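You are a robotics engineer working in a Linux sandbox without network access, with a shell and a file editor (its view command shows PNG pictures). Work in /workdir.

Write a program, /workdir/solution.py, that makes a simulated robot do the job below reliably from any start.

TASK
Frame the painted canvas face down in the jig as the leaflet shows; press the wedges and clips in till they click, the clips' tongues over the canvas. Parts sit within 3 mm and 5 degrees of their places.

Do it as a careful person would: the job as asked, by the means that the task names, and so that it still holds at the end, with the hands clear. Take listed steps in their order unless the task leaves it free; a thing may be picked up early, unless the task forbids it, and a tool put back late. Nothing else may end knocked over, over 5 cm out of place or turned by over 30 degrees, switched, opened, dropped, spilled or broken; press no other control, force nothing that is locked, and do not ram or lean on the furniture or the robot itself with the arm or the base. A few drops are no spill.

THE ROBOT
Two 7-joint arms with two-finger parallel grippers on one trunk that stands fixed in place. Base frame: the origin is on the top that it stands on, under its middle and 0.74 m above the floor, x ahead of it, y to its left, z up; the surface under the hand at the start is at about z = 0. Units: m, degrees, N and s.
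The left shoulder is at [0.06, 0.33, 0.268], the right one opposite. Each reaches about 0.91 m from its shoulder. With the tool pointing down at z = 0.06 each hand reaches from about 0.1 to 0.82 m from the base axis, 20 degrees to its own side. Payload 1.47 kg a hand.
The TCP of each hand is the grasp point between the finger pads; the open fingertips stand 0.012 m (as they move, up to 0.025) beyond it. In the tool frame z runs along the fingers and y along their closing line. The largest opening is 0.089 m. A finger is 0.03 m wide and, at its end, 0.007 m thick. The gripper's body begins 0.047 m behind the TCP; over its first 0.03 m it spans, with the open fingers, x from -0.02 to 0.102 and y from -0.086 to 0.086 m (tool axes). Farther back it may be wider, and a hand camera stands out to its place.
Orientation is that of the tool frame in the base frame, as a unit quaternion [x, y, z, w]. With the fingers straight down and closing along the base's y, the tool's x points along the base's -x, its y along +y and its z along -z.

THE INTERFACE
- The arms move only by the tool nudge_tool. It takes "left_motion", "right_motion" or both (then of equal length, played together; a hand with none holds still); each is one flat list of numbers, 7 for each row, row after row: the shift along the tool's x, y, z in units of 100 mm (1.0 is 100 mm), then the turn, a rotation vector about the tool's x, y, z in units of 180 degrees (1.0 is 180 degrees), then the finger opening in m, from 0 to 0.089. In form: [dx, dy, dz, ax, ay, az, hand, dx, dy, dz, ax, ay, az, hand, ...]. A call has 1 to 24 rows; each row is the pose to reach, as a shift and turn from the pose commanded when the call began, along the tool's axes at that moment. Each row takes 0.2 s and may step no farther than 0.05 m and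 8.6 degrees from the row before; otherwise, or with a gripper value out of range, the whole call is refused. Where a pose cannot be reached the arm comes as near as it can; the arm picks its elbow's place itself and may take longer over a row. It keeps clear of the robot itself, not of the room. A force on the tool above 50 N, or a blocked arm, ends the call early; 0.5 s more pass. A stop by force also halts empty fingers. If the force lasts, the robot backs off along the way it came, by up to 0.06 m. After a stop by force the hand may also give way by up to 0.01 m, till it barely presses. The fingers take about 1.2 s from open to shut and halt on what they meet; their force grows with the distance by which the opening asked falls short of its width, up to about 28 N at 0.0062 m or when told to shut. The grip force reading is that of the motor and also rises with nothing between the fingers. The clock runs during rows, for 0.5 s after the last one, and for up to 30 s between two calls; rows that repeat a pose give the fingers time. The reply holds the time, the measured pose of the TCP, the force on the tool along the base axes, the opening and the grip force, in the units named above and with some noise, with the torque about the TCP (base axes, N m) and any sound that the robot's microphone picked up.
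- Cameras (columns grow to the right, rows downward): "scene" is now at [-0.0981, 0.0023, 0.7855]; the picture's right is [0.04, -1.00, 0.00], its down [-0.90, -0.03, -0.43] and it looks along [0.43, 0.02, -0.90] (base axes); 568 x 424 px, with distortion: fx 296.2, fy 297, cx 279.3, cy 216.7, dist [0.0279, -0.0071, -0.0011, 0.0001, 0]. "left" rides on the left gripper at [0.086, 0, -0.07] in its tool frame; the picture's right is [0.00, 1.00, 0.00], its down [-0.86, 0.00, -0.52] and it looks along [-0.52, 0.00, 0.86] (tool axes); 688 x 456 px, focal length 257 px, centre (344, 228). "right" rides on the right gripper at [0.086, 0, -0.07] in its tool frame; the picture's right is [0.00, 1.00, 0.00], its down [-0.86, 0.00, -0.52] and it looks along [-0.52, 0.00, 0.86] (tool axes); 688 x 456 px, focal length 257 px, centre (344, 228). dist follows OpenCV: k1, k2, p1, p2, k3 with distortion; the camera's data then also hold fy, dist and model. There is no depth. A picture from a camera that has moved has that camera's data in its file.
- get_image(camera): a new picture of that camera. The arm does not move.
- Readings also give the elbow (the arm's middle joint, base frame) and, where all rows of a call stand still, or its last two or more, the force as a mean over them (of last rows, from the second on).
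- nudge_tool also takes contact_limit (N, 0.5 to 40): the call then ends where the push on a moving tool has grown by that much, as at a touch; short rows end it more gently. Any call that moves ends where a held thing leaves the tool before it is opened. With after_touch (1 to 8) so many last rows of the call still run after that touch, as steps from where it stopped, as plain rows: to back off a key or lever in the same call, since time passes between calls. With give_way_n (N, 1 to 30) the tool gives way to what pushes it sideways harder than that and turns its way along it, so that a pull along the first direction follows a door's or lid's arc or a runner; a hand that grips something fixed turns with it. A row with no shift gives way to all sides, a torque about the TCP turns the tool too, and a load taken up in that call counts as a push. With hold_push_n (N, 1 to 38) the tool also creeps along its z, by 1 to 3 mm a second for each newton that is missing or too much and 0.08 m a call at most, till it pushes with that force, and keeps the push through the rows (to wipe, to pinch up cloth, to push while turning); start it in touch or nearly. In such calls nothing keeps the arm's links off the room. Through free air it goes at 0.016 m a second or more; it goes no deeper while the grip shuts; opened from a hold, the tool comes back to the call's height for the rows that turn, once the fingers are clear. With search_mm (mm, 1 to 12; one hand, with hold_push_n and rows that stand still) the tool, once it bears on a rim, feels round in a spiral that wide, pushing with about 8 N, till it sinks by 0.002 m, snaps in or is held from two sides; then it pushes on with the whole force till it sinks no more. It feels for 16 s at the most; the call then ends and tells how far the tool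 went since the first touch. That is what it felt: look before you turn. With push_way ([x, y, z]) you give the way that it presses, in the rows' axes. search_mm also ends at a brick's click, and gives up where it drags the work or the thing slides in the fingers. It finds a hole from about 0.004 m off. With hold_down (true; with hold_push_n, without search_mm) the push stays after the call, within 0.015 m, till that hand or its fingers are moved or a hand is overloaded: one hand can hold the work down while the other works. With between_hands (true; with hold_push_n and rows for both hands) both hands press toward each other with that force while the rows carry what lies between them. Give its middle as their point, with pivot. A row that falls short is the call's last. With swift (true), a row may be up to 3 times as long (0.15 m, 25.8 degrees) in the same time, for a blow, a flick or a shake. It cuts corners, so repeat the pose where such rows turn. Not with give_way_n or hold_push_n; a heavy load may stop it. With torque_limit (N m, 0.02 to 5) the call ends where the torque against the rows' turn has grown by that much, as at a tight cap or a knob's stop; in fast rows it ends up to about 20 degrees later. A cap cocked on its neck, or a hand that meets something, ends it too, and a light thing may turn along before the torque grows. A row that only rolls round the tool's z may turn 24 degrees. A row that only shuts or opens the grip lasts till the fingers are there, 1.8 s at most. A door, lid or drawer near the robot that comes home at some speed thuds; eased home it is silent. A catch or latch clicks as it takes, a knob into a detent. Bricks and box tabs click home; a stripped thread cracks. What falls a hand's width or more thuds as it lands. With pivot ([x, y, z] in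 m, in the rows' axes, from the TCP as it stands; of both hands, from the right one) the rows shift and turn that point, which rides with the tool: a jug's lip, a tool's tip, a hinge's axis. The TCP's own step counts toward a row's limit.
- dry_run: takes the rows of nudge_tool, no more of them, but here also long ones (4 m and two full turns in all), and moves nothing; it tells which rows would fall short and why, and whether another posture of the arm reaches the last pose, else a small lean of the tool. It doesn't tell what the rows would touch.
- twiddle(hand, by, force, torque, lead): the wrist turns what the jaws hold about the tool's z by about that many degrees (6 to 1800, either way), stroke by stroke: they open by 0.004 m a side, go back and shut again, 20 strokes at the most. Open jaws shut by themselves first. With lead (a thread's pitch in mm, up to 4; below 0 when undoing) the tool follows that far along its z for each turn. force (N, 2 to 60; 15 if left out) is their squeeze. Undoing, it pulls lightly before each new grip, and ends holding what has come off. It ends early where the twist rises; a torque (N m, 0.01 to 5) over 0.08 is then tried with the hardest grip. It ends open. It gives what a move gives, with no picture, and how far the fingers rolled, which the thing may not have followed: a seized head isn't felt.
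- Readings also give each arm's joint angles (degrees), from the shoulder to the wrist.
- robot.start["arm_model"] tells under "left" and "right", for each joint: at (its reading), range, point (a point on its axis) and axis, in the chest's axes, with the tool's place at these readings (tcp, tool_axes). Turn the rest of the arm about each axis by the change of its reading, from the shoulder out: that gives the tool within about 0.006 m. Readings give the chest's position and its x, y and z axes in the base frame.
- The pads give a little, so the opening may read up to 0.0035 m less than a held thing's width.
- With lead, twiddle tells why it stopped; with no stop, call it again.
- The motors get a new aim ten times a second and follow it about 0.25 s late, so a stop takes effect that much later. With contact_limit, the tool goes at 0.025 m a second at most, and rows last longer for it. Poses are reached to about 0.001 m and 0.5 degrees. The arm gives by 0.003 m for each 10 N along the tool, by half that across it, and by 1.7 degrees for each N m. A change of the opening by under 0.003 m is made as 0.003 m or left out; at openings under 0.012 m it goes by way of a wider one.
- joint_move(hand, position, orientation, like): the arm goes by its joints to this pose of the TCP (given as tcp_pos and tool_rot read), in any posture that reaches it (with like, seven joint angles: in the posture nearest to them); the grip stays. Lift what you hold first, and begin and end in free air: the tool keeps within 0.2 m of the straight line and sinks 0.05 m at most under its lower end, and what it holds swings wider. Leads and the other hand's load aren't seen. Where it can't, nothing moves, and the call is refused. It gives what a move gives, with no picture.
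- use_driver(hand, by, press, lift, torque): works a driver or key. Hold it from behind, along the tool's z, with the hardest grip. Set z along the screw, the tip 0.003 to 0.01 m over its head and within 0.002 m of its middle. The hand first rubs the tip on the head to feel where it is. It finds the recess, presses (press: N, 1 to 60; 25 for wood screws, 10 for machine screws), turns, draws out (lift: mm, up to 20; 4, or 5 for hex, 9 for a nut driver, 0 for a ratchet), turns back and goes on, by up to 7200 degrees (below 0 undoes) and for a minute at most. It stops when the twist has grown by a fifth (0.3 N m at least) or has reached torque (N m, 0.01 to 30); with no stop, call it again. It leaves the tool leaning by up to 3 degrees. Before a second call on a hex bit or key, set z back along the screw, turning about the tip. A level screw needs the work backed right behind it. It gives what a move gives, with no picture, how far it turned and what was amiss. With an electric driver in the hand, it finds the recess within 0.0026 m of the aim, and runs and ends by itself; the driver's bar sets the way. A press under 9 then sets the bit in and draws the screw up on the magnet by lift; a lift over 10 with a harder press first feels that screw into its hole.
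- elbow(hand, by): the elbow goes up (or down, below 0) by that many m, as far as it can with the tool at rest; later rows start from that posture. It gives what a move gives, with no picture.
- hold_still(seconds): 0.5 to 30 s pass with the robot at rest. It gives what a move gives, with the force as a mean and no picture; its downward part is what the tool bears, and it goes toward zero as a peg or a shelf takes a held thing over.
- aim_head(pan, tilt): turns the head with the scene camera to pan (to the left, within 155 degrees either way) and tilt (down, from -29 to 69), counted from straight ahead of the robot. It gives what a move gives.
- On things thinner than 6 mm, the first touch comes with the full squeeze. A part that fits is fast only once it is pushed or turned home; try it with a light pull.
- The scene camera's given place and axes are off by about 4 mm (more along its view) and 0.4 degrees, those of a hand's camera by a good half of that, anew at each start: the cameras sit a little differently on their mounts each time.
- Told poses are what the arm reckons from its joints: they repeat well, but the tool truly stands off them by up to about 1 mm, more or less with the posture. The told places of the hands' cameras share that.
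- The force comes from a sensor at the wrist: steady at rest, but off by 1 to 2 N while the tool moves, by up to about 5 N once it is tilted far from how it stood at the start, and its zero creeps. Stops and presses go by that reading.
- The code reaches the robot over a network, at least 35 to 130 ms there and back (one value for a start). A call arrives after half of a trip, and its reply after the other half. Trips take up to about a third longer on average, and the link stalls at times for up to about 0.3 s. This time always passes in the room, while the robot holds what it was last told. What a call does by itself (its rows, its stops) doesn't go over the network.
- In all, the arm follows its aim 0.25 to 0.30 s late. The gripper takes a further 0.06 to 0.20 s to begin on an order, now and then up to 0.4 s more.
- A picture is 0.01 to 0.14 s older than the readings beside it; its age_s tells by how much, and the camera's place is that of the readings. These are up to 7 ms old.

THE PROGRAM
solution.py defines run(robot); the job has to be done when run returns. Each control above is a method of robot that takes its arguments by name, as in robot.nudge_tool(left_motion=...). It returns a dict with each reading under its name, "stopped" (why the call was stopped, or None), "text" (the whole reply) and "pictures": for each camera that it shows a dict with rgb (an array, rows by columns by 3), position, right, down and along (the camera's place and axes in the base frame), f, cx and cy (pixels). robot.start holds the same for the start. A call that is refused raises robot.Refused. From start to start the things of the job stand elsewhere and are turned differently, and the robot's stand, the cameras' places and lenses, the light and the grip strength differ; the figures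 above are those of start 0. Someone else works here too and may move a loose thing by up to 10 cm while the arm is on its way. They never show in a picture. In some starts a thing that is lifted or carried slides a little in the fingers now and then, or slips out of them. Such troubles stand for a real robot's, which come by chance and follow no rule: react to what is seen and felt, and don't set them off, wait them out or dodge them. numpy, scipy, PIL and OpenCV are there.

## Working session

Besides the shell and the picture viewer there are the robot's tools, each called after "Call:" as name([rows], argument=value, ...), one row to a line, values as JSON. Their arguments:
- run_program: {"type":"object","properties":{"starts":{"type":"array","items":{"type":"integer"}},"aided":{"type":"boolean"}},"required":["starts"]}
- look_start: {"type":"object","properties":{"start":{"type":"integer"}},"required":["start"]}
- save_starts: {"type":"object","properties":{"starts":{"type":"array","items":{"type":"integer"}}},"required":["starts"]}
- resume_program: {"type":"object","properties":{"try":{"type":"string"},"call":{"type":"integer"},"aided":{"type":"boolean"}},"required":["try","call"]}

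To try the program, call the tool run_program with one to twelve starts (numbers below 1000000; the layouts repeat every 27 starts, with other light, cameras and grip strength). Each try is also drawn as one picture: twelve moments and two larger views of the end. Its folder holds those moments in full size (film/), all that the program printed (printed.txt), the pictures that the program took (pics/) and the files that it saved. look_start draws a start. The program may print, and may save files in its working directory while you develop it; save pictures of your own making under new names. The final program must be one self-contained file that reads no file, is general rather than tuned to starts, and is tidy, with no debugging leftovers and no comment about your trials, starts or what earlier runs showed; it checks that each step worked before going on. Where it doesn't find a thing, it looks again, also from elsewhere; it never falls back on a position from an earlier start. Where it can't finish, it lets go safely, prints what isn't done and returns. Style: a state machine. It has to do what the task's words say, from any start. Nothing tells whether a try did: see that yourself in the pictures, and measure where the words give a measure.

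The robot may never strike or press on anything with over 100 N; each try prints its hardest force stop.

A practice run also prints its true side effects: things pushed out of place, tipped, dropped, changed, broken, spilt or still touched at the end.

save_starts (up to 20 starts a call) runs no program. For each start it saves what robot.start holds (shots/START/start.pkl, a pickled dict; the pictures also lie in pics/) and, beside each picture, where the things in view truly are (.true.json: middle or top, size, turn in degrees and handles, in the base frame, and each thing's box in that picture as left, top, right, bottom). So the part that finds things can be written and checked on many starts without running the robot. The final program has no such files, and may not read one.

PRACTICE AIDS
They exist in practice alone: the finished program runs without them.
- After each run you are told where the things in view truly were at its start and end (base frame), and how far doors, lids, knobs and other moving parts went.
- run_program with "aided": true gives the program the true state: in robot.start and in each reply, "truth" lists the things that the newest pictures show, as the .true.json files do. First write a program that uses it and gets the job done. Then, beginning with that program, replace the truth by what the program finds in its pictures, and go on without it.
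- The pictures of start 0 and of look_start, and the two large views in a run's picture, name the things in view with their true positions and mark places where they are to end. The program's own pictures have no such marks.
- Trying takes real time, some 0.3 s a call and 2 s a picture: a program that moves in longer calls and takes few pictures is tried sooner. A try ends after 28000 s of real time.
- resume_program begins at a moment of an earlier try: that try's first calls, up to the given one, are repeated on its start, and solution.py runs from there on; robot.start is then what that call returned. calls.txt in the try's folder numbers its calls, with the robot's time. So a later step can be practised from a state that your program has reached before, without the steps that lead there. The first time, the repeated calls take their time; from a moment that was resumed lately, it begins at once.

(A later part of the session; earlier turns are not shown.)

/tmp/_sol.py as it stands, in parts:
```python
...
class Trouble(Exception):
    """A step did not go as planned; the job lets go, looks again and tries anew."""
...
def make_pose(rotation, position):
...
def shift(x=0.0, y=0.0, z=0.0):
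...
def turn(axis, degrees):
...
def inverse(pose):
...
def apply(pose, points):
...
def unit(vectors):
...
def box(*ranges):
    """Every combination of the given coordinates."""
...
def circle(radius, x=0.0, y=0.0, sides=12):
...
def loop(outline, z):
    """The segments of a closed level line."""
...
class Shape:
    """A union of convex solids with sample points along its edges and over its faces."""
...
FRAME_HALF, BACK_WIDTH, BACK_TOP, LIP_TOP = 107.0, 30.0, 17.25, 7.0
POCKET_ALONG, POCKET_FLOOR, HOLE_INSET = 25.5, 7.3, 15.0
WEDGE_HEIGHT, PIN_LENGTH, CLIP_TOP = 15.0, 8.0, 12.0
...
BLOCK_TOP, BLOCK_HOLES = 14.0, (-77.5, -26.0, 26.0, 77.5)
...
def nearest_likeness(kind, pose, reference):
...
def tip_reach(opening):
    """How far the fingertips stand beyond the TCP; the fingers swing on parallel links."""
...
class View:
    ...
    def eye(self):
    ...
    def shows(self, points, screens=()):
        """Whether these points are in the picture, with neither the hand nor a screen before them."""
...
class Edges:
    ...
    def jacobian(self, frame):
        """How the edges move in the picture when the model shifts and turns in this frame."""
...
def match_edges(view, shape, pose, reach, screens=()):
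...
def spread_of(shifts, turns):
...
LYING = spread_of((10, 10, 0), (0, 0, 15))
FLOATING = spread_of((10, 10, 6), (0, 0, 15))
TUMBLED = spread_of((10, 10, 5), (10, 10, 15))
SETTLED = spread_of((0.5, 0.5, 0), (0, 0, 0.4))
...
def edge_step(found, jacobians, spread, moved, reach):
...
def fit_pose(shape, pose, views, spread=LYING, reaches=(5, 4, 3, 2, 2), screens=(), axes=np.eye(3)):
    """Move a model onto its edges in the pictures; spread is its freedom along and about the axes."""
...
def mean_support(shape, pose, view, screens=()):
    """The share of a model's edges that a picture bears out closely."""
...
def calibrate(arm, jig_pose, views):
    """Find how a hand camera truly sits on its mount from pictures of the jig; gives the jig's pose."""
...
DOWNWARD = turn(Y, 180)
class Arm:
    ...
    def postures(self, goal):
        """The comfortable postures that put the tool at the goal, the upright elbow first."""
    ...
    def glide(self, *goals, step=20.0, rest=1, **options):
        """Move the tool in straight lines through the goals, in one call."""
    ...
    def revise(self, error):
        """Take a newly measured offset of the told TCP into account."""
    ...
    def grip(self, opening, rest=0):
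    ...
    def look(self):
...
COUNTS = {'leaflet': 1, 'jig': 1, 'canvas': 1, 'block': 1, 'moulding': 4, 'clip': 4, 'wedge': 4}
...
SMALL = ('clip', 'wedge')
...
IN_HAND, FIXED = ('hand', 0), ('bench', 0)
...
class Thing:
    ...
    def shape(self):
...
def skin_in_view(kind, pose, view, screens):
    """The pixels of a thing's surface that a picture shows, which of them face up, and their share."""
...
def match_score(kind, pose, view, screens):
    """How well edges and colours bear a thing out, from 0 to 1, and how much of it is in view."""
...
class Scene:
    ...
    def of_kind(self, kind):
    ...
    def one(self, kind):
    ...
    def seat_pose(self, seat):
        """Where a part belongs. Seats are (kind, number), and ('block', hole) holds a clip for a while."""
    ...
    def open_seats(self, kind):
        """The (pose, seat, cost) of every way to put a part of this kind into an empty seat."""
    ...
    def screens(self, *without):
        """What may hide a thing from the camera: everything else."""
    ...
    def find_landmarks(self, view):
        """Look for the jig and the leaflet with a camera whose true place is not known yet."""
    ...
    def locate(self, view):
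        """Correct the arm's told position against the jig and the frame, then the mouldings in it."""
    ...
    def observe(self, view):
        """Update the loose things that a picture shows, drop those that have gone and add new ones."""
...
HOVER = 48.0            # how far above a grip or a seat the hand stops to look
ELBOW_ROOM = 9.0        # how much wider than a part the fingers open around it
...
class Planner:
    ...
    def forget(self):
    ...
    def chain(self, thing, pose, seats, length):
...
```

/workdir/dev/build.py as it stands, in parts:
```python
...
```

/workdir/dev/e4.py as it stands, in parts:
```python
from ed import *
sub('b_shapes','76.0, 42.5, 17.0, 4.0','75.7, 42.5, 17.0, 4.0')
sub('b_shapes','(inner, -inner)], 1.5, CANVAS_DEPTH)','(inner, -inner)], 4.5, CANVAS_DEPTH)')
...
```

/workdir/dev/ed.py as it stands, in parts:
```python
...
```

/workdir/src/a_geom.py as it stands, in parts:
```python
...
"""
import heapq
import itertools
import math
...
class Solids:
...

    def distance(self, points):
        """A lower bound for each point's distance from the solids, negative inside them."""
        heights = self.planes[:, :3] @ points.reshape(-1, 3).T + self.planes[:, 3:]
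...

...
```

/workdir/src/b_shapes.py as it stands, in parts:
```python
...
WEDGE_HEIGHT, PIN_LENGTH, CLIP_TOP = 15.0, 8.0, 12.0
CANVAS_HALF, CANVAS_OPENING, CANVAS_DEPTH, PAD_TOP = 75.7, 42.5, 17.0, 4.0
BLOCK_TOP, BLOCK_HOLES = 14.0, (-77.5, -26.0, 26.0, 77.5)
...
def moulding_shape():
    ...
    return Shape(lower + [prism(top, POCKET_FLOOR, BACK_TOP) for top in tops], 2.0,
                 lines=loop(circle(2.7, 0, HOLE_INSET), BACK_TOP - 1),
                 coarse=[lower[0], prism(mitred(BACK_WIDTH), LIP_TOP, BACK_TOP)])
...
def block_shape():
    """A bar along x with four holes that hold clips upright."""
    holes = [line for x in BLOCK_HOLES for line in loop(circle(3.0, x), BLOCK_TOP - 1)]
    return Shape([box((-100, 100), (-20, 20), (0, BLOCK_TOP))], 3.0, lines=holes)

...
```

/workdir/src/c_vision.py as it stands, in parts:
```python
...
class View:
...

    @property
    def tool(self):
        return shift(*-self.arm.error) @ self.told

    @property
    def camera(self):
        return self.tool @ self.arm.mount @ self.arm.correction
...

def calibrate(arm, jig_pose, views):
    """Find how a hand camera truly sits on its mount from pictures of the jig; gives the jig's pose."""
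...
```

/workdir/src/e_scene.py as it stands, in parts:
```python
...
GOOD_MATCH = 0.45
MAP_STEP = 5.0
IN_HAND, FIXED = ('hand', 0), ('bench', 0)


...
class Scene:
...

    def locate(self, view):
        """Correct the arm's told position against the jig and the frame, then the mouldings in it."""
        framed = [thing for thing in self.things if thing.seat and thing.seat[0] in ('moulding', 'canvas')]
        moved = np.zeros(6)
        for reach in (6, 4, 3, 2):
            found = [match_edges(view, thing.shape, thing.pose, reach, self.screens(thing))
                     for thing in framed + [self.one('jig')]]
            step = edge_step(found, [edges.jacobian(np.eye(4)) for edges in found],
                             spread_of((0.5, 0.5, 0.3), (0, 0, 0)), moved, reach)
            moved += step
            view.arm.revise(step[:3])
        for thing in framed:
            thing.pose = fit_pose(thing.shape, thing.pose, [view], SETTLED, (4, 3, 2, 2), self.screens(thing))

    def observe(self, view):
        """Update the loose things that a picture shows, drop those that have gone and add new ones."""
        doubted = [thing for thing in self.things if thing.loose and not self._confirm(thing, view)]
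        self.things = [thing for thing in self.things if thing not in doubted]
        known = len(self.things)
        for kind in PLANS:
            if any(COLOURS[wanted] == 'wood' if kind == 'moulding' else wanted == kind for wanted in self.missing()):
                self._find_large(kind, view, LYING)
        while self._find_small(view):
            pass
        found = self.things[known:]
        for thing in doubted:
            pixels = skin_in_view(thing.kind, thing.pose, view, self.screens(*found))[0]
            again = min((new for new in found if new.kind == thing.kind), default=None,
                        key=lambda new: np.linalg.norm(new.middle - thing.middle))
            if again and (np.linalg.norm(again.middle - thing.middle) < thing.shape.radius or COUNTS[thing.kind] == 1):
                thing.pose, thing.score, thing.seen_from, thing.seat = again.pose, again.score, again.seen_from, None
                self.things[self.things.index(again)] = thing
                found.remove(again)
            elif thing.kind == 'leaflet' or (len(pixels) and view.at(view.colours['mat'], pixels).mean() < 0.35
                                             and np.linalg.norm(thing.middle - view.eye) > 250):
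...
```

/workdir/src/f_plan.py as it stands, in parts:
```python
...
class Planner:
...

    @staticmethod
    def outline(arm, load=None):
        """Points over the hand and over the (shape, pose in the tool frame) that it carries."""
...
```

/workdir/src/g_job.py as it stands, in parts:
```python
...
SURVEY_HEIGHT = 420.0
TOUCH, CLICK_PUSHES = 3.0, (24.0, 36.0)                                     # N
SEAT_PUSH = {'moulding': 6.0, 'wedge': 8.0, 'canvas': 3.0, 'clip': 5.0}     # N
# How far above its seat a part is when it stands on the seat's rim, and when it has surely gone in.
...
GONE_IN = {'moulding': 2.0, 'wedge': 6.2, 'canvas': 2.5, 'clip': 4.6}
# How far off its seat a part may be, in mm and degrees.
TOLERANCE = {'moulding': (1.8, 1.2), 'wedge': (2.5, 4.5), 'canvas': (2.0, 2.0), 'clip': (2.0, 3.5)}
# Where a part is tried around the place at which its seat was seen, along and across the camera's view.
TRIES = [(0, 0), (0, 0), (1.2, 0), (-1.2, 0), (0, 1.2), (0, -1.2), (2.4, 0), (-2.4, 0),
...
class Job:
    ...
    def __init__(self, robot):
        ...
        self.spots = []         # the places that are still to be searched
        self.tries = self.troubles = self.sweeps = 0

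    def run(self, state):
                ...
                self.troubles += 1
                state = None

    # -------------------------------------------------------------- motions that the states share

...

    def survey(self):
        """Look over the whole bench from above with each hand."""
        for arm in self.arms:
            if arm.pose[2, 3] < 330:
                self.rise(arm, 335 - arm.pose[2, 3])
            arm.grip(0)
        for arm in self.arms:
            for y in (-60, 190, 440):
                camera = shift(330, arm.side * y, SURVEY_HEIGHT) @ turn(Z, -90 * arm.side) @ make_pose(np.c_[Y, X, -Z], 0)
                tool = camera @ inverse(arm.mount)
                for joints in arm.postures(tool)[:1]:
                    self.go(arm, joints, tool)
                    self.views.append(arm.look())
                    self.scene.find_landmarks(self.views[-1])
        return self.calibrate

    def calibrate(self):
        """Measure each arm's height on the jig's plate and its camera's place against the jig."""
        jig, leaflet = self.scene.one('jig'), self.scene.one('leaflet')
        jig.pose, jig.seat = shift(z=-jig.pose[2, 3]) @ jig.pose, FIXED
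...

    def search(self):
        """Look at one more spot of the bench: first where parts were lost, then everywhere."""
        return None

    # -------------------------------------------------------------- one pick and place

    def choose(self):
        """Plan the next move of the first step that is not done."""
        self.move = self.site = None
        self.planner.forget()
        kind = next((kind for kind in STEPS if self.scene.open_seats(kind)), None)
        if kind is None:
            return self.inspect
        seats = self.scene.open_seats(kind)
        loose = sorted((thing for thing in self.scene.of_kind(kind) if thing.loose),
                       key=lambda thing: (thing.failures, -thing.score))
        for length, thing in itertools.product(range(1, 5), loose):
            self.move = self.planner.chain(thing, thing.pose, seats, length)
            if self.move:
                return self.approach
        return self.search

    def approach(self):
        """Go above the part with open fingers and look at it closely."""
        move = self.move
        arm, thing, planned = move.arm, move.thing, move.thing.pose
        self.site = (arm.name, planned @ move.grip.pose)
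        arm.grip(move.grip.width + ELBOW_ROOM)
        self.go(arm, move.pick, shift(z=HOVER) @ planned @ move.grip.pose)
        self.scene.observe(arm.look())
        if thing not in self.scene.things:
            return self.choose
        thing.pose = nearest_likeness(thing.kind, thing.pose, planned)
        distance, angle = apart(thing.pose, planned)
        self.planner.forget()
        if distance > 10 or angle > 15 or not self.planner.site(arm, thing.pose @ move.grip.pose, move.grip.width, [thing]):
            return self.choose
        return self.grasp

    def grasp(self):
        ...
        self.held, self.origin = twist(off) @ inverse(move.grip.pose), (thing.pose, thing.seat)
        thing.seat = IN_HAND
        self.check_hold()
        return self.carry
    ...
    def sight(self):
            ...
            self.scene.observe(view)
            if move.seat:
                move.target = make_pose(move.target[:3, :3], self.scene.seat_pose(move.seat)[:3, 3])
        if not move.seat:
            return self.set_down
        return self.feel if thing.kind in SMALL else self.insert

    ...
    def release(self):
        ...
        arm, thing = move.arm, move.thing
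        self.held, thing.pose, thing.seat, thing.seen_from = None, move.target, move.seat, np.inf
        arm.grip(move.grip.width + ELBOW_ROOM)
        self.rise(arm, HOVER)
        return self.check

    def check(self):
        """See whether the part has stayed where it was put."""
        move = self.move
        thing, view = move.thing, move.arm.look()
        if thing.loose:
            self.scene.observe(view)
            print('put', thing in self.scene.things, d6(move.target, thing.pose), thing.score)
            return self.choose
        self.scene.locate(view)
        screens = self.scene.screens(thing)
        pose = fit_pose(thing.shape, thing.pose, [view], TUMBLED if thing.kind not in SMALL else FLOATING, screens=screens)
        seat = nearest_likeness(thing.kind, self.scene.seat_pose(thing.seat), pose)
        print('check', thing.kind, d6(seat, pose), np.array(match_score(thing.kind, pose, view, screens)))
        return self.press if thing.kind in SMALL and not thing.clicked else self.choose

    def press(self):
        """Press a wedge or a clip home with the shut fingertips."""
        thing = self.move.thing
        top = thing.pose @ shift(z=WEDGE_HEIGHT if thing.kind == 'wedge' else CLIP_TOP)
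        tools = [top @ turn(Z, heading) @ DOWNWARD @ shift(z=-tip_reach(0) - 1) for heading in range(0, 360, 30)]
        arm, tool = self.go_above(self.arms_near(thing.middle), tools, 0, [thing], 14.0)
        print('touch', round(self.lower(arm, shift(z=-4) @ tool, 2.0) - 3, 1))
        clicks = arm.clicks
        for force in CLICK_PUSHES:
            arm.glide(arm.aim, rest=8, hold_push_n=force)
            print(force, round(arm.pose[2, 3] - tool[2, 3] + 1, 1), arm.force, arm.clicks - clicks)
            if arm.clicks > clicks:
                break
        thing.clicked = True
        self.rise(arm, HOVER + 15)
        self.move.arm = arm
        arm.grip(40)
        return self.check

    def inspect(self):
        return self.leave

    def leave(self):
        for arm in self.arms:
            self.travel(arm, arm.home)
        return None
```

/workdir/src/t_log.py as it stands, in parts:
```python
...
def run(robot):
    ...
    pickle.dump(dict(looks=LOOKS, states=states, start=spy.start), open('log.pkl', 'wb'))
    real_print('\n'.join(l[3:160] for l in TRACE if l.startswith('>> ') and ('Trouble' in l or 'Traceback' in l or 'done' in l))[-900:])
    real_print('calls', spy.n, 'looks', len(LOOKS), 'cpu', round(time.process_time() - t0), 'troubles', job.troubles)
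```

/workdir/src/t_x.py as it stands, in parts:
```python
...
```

View /workdir/pics/m1.png

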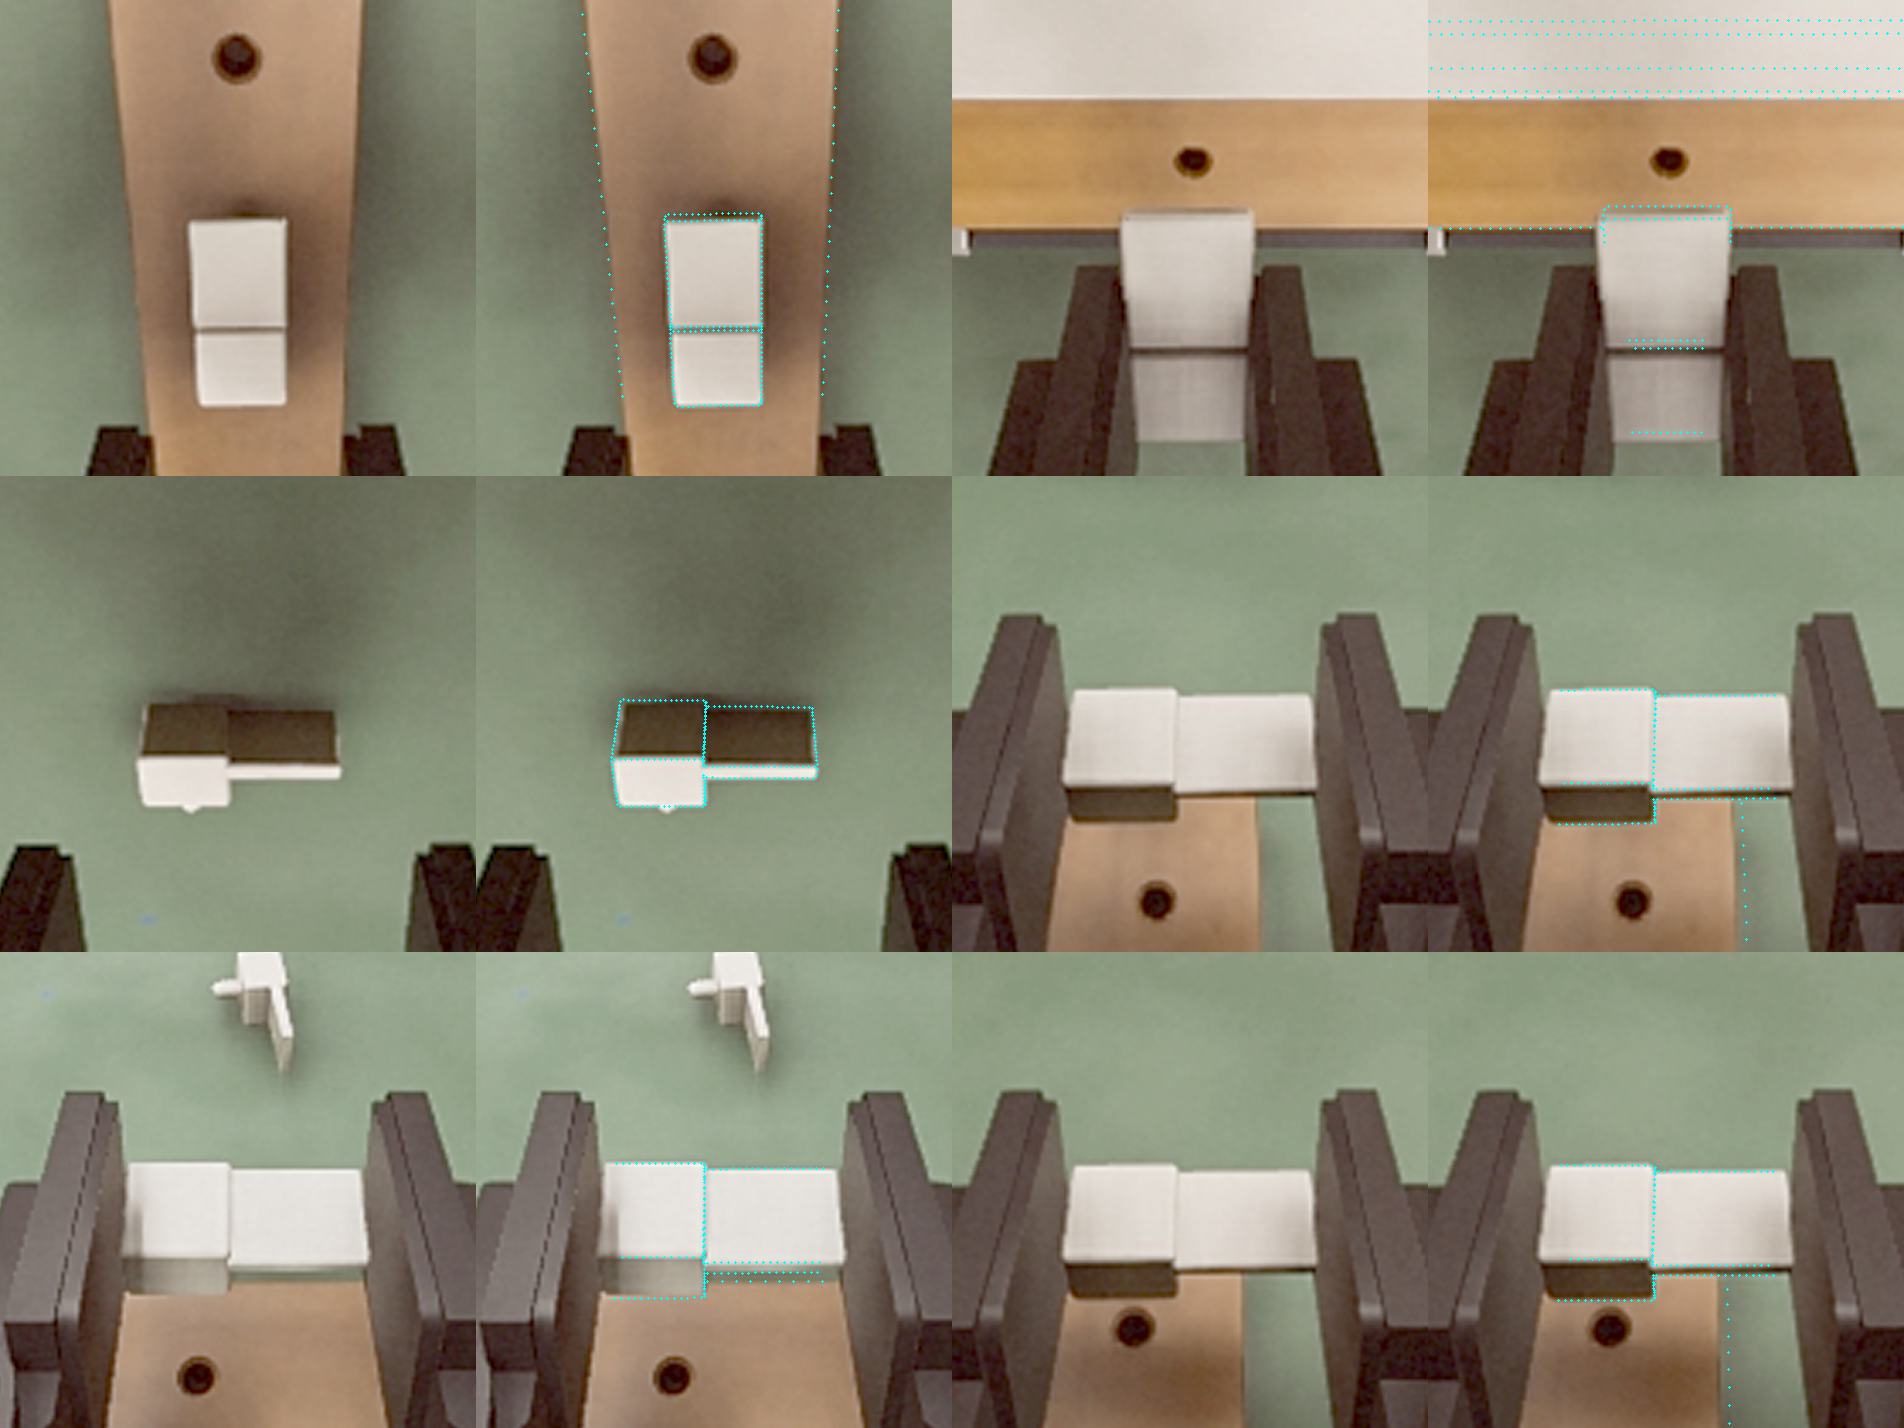

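```bash
cd /workdir/dev; cat > t16.py <<'EOF'
from lg import *
L=Log('019')
def ring(v,P,x,y,top):
    best=[]
    for r in np.arange(2.2,4.6,.1):
        sh=Shape([box((x-.1,x+.1),(y-.1,y+.1),(0,.1))],0.5,lines=loop(circle(r,x,y,24),top))
        a=fit_pose(sh,P,[v],spread_of((2,2,0),(0,0,0)),(3,2,2));e=match_edges(v,sh,a,2)
        best.append((round(float((e.weights*np.exp(-(e.offsets/.6)**2)).mean()),2),round(r,1),d6(P,a)[:2].round(1)))
    return sorted(best,key=lambda b:-b[0])[:1]+[b[:2] for b in best[::3]]
for n in (266,253,310):
    j,v=L.at(n);k=L.after(n);b=k.scene.one('block');P=fit_pose(b.shape,b.pose,[v],FLOATING)
    for x in BLOCK_HOLES:
        p=apply(P,[(x,0,BLOCK_TOP)])
        if v.shows(p,k.scene.screens(b))[0] and np.linalg.norm(p-v.eye)<190: print(n,'block',x,round(P[2,3],1),ring(v,P,x,0,BLOCK_TOP)[0])
for n in (272,329,243):
    j,v=L.at(n);k=L.after(n)
    for a,b in zip(j.arms,k.arms): a.error=b.error
    for m in k.scene.of_kind('moulding'):
        p=apply(m.pose,[(0,15,BACK_TOP)])
        if v.shows(p,k.scene.screens(m))[0] and np.linalg.norm(p-v.eye)<190: print(n,'mould',ring(v,m.pose,0,15,BACK_TOP)[0])
# canvas against mouldings
for n in (243,272,290,297,329,344,351):
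    j,v=L.at(n);c=j.scene.one('canvas');zs=[]
    for m in j.scene.of_kind('moulding')+[j.scene.one('jig'),c]:
        p=fit_pose(m.shape,m.pose,[v],spread_of((1,1,1),(0,0,1)),screens=j.scene.screens(m));zs.append((p-m.pose)[2,3])
    print(n,v.arm.error,np.array(zs),c.pose[2,3])
EOF
python3 t16.py | sed 's/np.float64//g'
```

```text
266 block 26.0 -3.3 (0.89, (4.0), array([ 1.6, -0. ]))
266 block 77.5 -3.3 (0.61, (2.9), array([ 1.8, -0.4]))
253 block -26.0 -0.7 (0.88, (3.7), array([-0.5,  0.2]))
310 block -77.5 -2.6 (0.92, (3.9), array([-2.3,  0.2]))
272 mould (0.9, (3.3), array([-0.1, -0.1]))
272 mould (0.97, (2.6), array([-0. ,  0.8]))
272 mould (0.94, (2.6), array([-0.1,  1. ]))
329 mould (0.84, (2.9), array([-0.7, -0.7]))
243 mould (0.93, (2.6), array([0.5, 0.1]))
243 mould (0.74, (3.1), array([ 1.1, -0. ]))
243 [-0.5   0.91  0.29] [-0.23  0.09 -0.47  0.06  0.1  -1.52] 18.999999443165343
272 [-0.15 -0.05  1.24] [ 0.   -1.36 -1.11 -0.25 -0.17 -1.79] 18.99999944313679
290 [-0.88 -0.62 -0.05] [ 0.    0.34  0.    0.27 -0.86 -0.  ] 18.999999443071253
297 [-0.7   0.02  0.08] [ 0.   -0.23 -0.4  -0.2   1.33 -0.41] 18.99999944305538
329 [-0.57 -0.24 -0.31] [ 1.06 -0.09  2.03  0.    1.57  0.61] 18.999999443054413
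344 [-0.26 -0.8   0.55] [-0.05  0.04  0.74  0.    0.77 -0.49] 18.999999443042398
351 [-0.2  -0.66  0.47] [0.93 0.52 0.5  0.47 1.25 0.37] 18.999999443034575
```

```bash
cd /workdir/dev; cat > t17.py <<'EOF'
from lg import *
L=Log('019');L4=Log('014')
def bs(hw,hl,h1,h2): return Shape([box((-hl,hl),(-hw,hw),(0,BLOCK_TOP))],3.0,lines=[l for x in (-h2,-h1,h1,h2) for l in loop(circle(3.8,x,0,16),BLOCK_TOP)])
data=[]
for LL in (L,L4):
  for n in LL.looks:
    j,v=LL.at(n);b=j.scene.one('block')
    if not b: continue
    sc=j.scene.screens(b);sh=skin_in_view('block',b.pose,v,sc)[2];d=np.linalg.norm(b.middle-v.eye)
    if sh>.5 and d<330: data.append((v,b.pose,sc))
print(len(data))
def ev(*p):
    s=bs(*p);return round(np.mean([mean_support(s,fit_pose(s,P,[v],LYING,screens=sc),v,sc) for v,P,sc in data]),3)
print('w',[(x,ev(x,100,26,77.5)) for x in (19,19.3,19.6,20)])
print('l',[(x,ev(19.4,x,26,77.5)) for x in (98.5,99,99.5,100)])
print('h1',[(x,ev(19.4,99.5,x,77.5)) for x in (25,25.5,26,26.5)])
print('h2',[(x,ev(19.4,99.5,26,x)) for x in (76,77,77.5,78,78.5)])
EOF
python3 t17.py | sed 's/np.float64//g'
```

```text
6
w [(19, (0.733)), (19.3, (0.861)), (19.6, (0.887)), (20, (0.753))]
l [(98.5, (0.878)), (99, (0.901)), (99.5, (0.904)), (100, (0.885))]
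h1 [(25, (0.899)), (25.5, (0.905)), (26, (0.904)), (26.5, (0.898))]
h2 [(76, (0.889)), (77, (0.899)), (77.5, (0.904)), (78, (0.904)), (78.5, (0.897))]
```

```bash
cd /workdir/dev; cat > e6.py <<'EOF'
from ed import *
sub('b_shapes','loop(circle(3.0, x), BLOCK_TOP - 1)','loop(circle(3.8, x, sides=16), BLOCK_TOP)')
sub('b_shapes','box((-100, 100), (-20, 20), (0, BLOCK_TOP))','box((-99.4, 99.4), (-19.5, 19.5), (0, BLOCK_TOP))')
sub('b_shapes','loop(circle(2.7, 0, HOLE_INSET), BACK_TOP - 1)','loop(circle(3.3, 0, HOLE_INSET, 16), BACK_TOP)')
sub('b_shapes','75.7, 42.5','75.6, 42.5')
between('e_scene','    def locate(','    def observe(','''    def locate(self, view):
        """Correct the arm's told position against the jig and the frame, then the mouldings in it."""
        framed, moved = [thing for thing in self.of_kind('moulding') if thing.framed], np.zeros(6)
        for reach in (6, 4, 3, 2):
            found = [match_edges(view, thing.shape, thing.pose, reach, self.screens(thing))
                     for thing in framed + [self.one('jig')]]
            step = edge_step(found, [edges.jacobian(np.eye(4)) for edges in found],
                             spread_of((0.5, 0.5, 0.1), (0, 0, 0)), moved, reach)
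            moved += step
            view.arm.revise(step[:3])
        for thing in framed:
            self.refit(thing, view, SETTLED)

    def refit(self, thing, view, spread):
        thing.pose = fit_pose(thing.shape, thing.pose, [view], spread, (6, 4, 3, 2, 2), self.screens(thing))

    def sits(self, thing, view):
        """Whether a picture shows a part in its seat; its pose becomes the one that is seen."""
        screens, corners = self.screens(thing), thing.shape.corners
        pose = fit_pose(thing.shape, thing.pose, [view], LYING if thing.kind in SMALL else TUMBLED, screens=screens)
        seat = nearest_likeness(thing.kind, self.seat_pose(thing.seat), pose)
        score, share = match_score(thing.kind, pose, view, screens)
        off = np.linalg.norm(apply(pose, corners) - apply(seat, corners), axis=1).max()
        print('sits', thing.kind, d6(seat, pose), round(off, 1), round(score, 2), round(share, 2))
        if off > TOLERANCE[thing.kind]:
            thing.pose = pose
        return share < 0.25 or score > 0.3 and off <= TOLERANCE[thing.kind]

    def lose(self, thing):
        if thing in self.things:
            self.things.remove(thing)
            self.lost.append(thing)

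''')
sub('e_scene','''    def distance(self, points):
        return self.shape.coarse''','''    @property
    def framed(self):
        return self.seat is not None and self.seat[0] == self.kind

    def distance(self, points):
        return self.shape.coarse''')
sub('e_scene',"MAP_STEP = 5.0\n","MAP_STEP = 5.0\nTOLERANCE = {'moulding': 2.8, 'canvas': 3.2, 'clip': 2.2}       # how far a corner may seem off its place\n")
sub('g_job','''# How far off its seat a part may be, in mm and degrees.
TOLERANCE = {'moulding': (1.8, 1.2), 'wedge': (2.5, 4.5), 'canvas': (2.0, 2.0), 'clip': (2.0, 3.5)}
''','')
sub('g_job',"'canvas': 3.0, 'clip': 5.0}","'canvas': 3.0, 'clip': 8.0}")
sub('g_job',"TOUCH, CLICK_PUSHES = 3.0, (24.0, 36.0)     ","TOUCH, CLICK_PUSHES = 3.0, (24.0, 32.0, 38.0)")
sub('g_job','''                state = None

''','''                state = self.recover if self.troubles <= MOST_TROUBLES else self.give_up

''')
sub('g_job','''        self.tries = self.troubles''','''        self.looked = []        # the places that were searched, each with the direction it was seen from
        self.tries = self.troubles''')
between('g_job','    def survey(','    def calibrate(','''    def survey(self):
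        """Look over the whole bench from above with each hand, till the jig and the leaflet are found."""
        for arm in self.arms:
            if arm.pose[2, 3] < 330:
                self.rise(arm, 335 - arm.pose[2, 3])
            arm.grip(0)
        for x, arm in itertools.product((330, 230, 420), self.arms):
            for y in (-60, 190, 440):
                camera = shift(x, arm.side * y, SURVEY_HEIGHT) @ turn(Z, -90 * arm.side) @ make_pose(np.c_[Y, X, -Z], 0)
                tool = camera @ inverse(arm.mount)
                for joints in arm.postures(tool)[:1]:
                    self.go(arm, joints, tool)
                    self.views.append(arm.look())
                    self.scene.find_landmarks(self.views[-1])
            if arm is self.arms[-1] and self.scene.one('jig') and self.scene.one('leaflet'):
                return self.calibrate
        return self.give_up

''')
between('g_job','    def search(','    # -------------------------------------------------------------- one pick','''    def search(self):
        """Look at one more spot of the bench: first where parts were lost, then everywhere."""
        for thing in self.scene.lost:
            self.spots = [thing.middle * (1, 1, 0)] * 3 + self.spots
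        self.scene.lost = []
        if not self.spots:
            self.sweeps += 1
            if self.sweeps > MOST_SWEEPS:
                return self.give_up
            self.planner.banned = []
            self.spots = self.scene.sweep()
        spot = self.spots.pop(0)
        avoid = [direction for place, direction in self.looked[-40:] if np.linalg.norm(place - spot) < 80]
        view = self.look_at(self.arms_near(spot), spot, (230, 300, 180), avoid)
        if view:
            self.looked.append((spot, unit(view.eye - spot)))
            self.scene.observe(view)
        return self.choose

''')
sub('e_scene','''    @staticmethod
    def carries(''','''    def sweep(self):
        """Spots from which to see the loose parts again and then the whole mat, row by row."""
        mat = self.cells[self.on_mat]
        grid = [np.array([x, y, 0.0]) for k, y in enumerate(range(-720, 721, 240)) for x in (130, 330, 530)[::(-1) ** k]]
        return [spot for spot in grid if not len(mat) or np.linalg.norm(mat - spot, axis=1).min() < 90]

    @staticmethod
    def carries(''')
between('g_job','    def choose(','    def approach(','''    def choose(self):
        """Plan the next move of the first step that is not done."""
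        self.move = self.site = None
        self.planner.forget()
        if self.views or not self.scene.one('jig'):
            return self.survey
        missing = self.scene.missing()
        self.scene.lost = [thing for thing in self.scene.lost if thing.kind in missing]
        kind = next((kind for kind in STEPS if self.undone(kind)), None)
        if kind is None:
            return self.leave
        if self.unpressed():
            return self.press
        if any(thing.seat == IN_HAND for thing in self.scene.lost):
            return self.search
        seats = self.scene.open_seats(kind)
        loose = sorted((thing for thing in self.scene.of_kind(kind) if thing.loose),
                       key=lambda thing: (thing.failures, -thing.score))
        for length, thing in itertools.product(range(1, 5), loose):
            self.move = self.planner.chain(thing, thing.pose, seats, length)
            if self.move:
                self.spots = []
                return self.approach
        return self.search

    def undone(self, kind):
        """How many parts of a kind are not yet in their seats, or not yet pressed home."""
        return COUNTS[kind] - sum(thing.framed and (thing.clicked or kind not in SMALL) for thing in self.scene.of_kind(kind))

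    def unpressed(self):
        return next((thing for thing in self.scene.things if thing.kind in SMALL and thing.framed and not thing.clicked), None)

''')
sub('g_job','''            if move.seat:
                move.target = make_pose(''','''            if move.seat:
                if not self.scene.one('block'):
                    raise Trouble('the block has gone')
                self.scene.refit(self.scene.one('block'), view, spread_of((3, 3, 0), (0, 0, 2)))
                move.target = make_pose(''')
sub('g_job','''        thing.seat = IN_HAND
''','''        thing.seat, self.clicks = IN_HAND, arm.clicks
''')
sub('g_job','''move.target, move.seat, np.inf
''','''move.target, move.seat, np.inf
        thing.clicked = thing.framed and arm.clicks > self.clicks
''')
sub('g_job',"self.tries = self.troubles = self.sweeps = 0","self.tries = self.clicks = self.troubles = self.sweeps = 0")
between('g_job','    def check(',None,'''    def check(self):
        """See whether the part has stayed where it was put; a wedge is felt when it is pressed."""
        thing = self.move.thing
        if thing.loose:
            self.scene.observe(self.move.arm.look())
            print('put', thing in self.scene.things, d6(self.move.target, thing.pose), round(thing.score, 2))
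        elif thing.kind != 'wedge':
            view = self.move.arm.look()
            self.scene.locate(view)
            if not self.scene.sits(thing, view) and not thing.clicked:
                thing.seat = None
                self.scene.observe(view)
                raise Trouble(f'the {thing.kind} does not sit in its place')
        return self.choose

    def press(self):
        """Press a wedge or a clip home with the shut fingertips, till it clicks."""
        thing = self.unpressed()
        top = thing.pose @ shift(z=WEDGE_HEIGHT if thing.kind == 'wedge' else CLIP_TOP)
        tools = [top @ turn(Z, heading) @ DOWNWARD @ shift(z=-tip_reach(0) - 1) for heading in range(0, 360, 30)]
        arm, tool = self.go_above(self.arms_near(thing.middle), tools, 0, [thing], 15.0)
        clicks = arm.clicks
        gap = self.lower(arm, shift(z=-4) @ tool, 2.0) - 3
        print('touch', round(gap, 1))
        if not arm.reply['stopped'] or gap > GONE_IN[thing.kind] + 0.5:
            thing.seat = IN_HAND
            self.scene.lose(thing)
            raise Trouble(f'the {thing.kind} does not stand in its seat')
        for force in CLICK_PUSHES:
            if arm.clicks == clicks:
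                arm.glide(arm.aim, rest=8, hold_push_n=force)
                print(force, round(arm.pose[2, 3] - tool[2, 3] + 1, 1), arm.force, arm.clicks - clicks)
        thing.clicked = arm.clicks > clicks
        self.rise(arm, HOVER + 12)
        if not thing.clicked:
            raise Trouble(f'the {thing.kind} did not click')
        return self.choose

    # -------------------------------------------------------------- when things go wrong, and the end

    def recover(self):
        """Get the hands clear; a part in the fingers is put back, and one that fell is sought."""
        move = self.move
        if self.site:
            self.planner.banned.append(self.site)
        self.site = None
        if move:
            move.thing.failures += 1
        if self.held is not None and self.origin:
            (move.target, move.seat), move.place, self.origin = self.origin, move.pick, None
            return self.carry
        if move and move.thing.seat == IN_HAND:
            self.move = self.held = None
            self.scene.lose(move.thing)
            self.let_go(move.arm, move.grip.width + ELBOW_ROOM)
        for arm in self.arms:
            if arm.pose[2, 3] < 100:
                self.rise(arm, 110 - arm.pose[2, 3])
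        return self.choose

    def let_go(self, arm, opening):
        """Set whatever is between the fingers down where it is, and open them."""
        if arm.asked == 0 and arm.width > 2:
            self.lower(arm, shift(z=tip_reach(arm.width) - arm.pose[2, 3]) @ arm.aim, step=3.0)
        arm.grip(max(opening, arm.width + ELBOW_ROOM))

    def give_up(self):
        """Let go safely and tell what is not done."""
        print('Not done:', ', '.join(f'{self.undone(kind)} of {COUNTS[kind]} {kind}' for kind in STEPS if self.undone(kind)))
        self.held = None
        for arm in self.arms:
            with contextlib.suppress(Trouble):
                self.let_go(arm, 0)
                self.rise(arm, max(150 - arm.pose[2, 3], 0))
        return self.leave

    def leave(self):
        """Take both hands away from the work."""
        for arm in self.arms:
            with contextlib.suppress(Trouble):
                self.travel(arm, arm.home)
        return None
''')
sub('a_geom','import heapq\n','import contextlib\nimport heapq\n')
sub('t_log',"if l.startswith('>> ') and (","if l.startswith('>> ') and ('Not done' in l or ")
EOF
python3 e6.py; echo "def STOP(job,name): return job.troubles>4 or job.sweeps>1" > ../src/t_x.py; python3 build.py t_log,t_x; cat > tl.sh <<'EOF'
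#!/bin/bash
# compact log of a run
grep -E '^>>|== approach|== search|heard|REFUSED' /workdir/runs/$1*/trace.txt | grep -v "'snap'" | cut -c1-${2:-130}
EOF
chmod +x tl.sh
```

```text
(no output)
```

Call:
run_program(starts=[1,2,3], aided=true)

```text
start 1: the program ran to its end; ended at 703 s after 387 calls; force stops 0; side effects: fr clip is still touched; picture: runs/020_start1/film.png
truly, at the start (base frame, m): frame molding middle [0.212, 0.088, 0.009], turned 0.0 degrees; frame molding middle [0.409, 0.188, 0.009], turned 179.0 degrees; frame molding middle [0.276, -0.286, 0.009], turned 3.0 degrees; frame molding middle [0.346, -0.353, 0.009], turned 0.0 degrees; painted canvas middle [0.24, -0.494, 0.013], turned -83.0 degrees; corner wedge middle [0.192, 0.263, 0.008], turned 98.0 degrees; canvas clip middle [0.336, 0.426, 0.008], turned 147.0 degrees; corner wedge middle [0.378, 0.133, 0.008], turned -77.0 degrees; canvas clip middle [0.347, 0.252, 0.008], turned 7.0 degrees; corner wedge middle [0.385, 0.06, 0.008], turned -54.0 degrees; canvas clip middle [0.562, 0.207, 0.008], turned 125.0 degrees; corner wedge middle [0.514, 0.249, 0.008], turned 14.0 degrees; canvas clip middle [0.268, 0.259, 0.008], turned 9.0 degrees; clip block middle [0.35, 0.32, 0.007], turned -90.0 degrees; framing leaflet middle [0.618, -0.095, 0.133], turned -90.0 degrees
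truly, at the end (base frame, m): frame molding middle [0.305, -0.189, 0.021], turned 0.0 degrees; frame molding middle [0.306, -0.012, 0.021], turned -180.0 degrees; frame molding middle [0.217, -0.101, 0.021], turned -90.0 degrees; frame molding middle [0.394, -0.101, 0.021], turned 90.0 degrees; painted canvas middle [0.305, -0.101, 0.028], turned 0.0 degrees; corner wedge middle [0.217, -0.012, 0.027], turned 0.0 degrees; canvas clip middle [0.276, 0.33, 0.08], turned 0.0 degrees; corner wedge middle [0.217, -0.19, 0.027], turned -90.0 degrees; canvas clip middle [0.306, -0.019, 0.031], turned -180.0 degrees; corner wedge middle [0.394, -0.012, 0.027], turned -90.0 degrees; canvas clip middle [0.562, 0.207, 0.008], turned 125.0 degrees; corner wedge middle [0.394, -0.189, 0.027], turned 0.0 degrees; canvas clip middle [0.224, -0.101, 0.031], turned -90.0 degrees; clip block middle [0.349, 0.32, 0.007], turned -90.0 degrees; felt pad middle [0.24, -0.494, 0.002], turned -83.0 degrees
Trouble: the clip does not go into its seat
Trouble: the left arm refused a move: it found no way there; nothing moved
Traceback (most recent call last):
  File "solution.py", line 1957, in run
    job.run(first)
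    ~~~~~~~^^^^^^^
  File "solution.py", line 1490, in run
calls 387 looks 56 cpu 36 troubles 2

start 2: the program ran to its end; ended at 614 s after 400 calls; force stops 0; side effects: none; picture: runs/020_start2/film.png
truly, at the start (base frame, m): 
truly, at the end (base frame, m): 
Trouble: the moulding does not sit in its place
Trouble: the moulding does not go into its seat
Trouble: the moulding does not go into its seat
Trouble: the moulding does not go into its seat
Trouble: the right arm refused a move: it found no way there; nothing moved
calls 400 looks 66 cpu 36 troubles 5

start 3: the program ran to its end; ended at 441 s after 245 calls; force stops 0; side effects: none; picture: runs/020_start3/film.png
truly, at the start (base frame, m): 
truly, at the end (base frame, m): 
Trouble: the fingers met something above the moulding
Trouble: the moulding does not sit in its place
Trouble: no arm gets there
Trouble: no arm gets there
Trouble: no arm gets there
calls 245 looks 43 cpu 39 troubles 5
```

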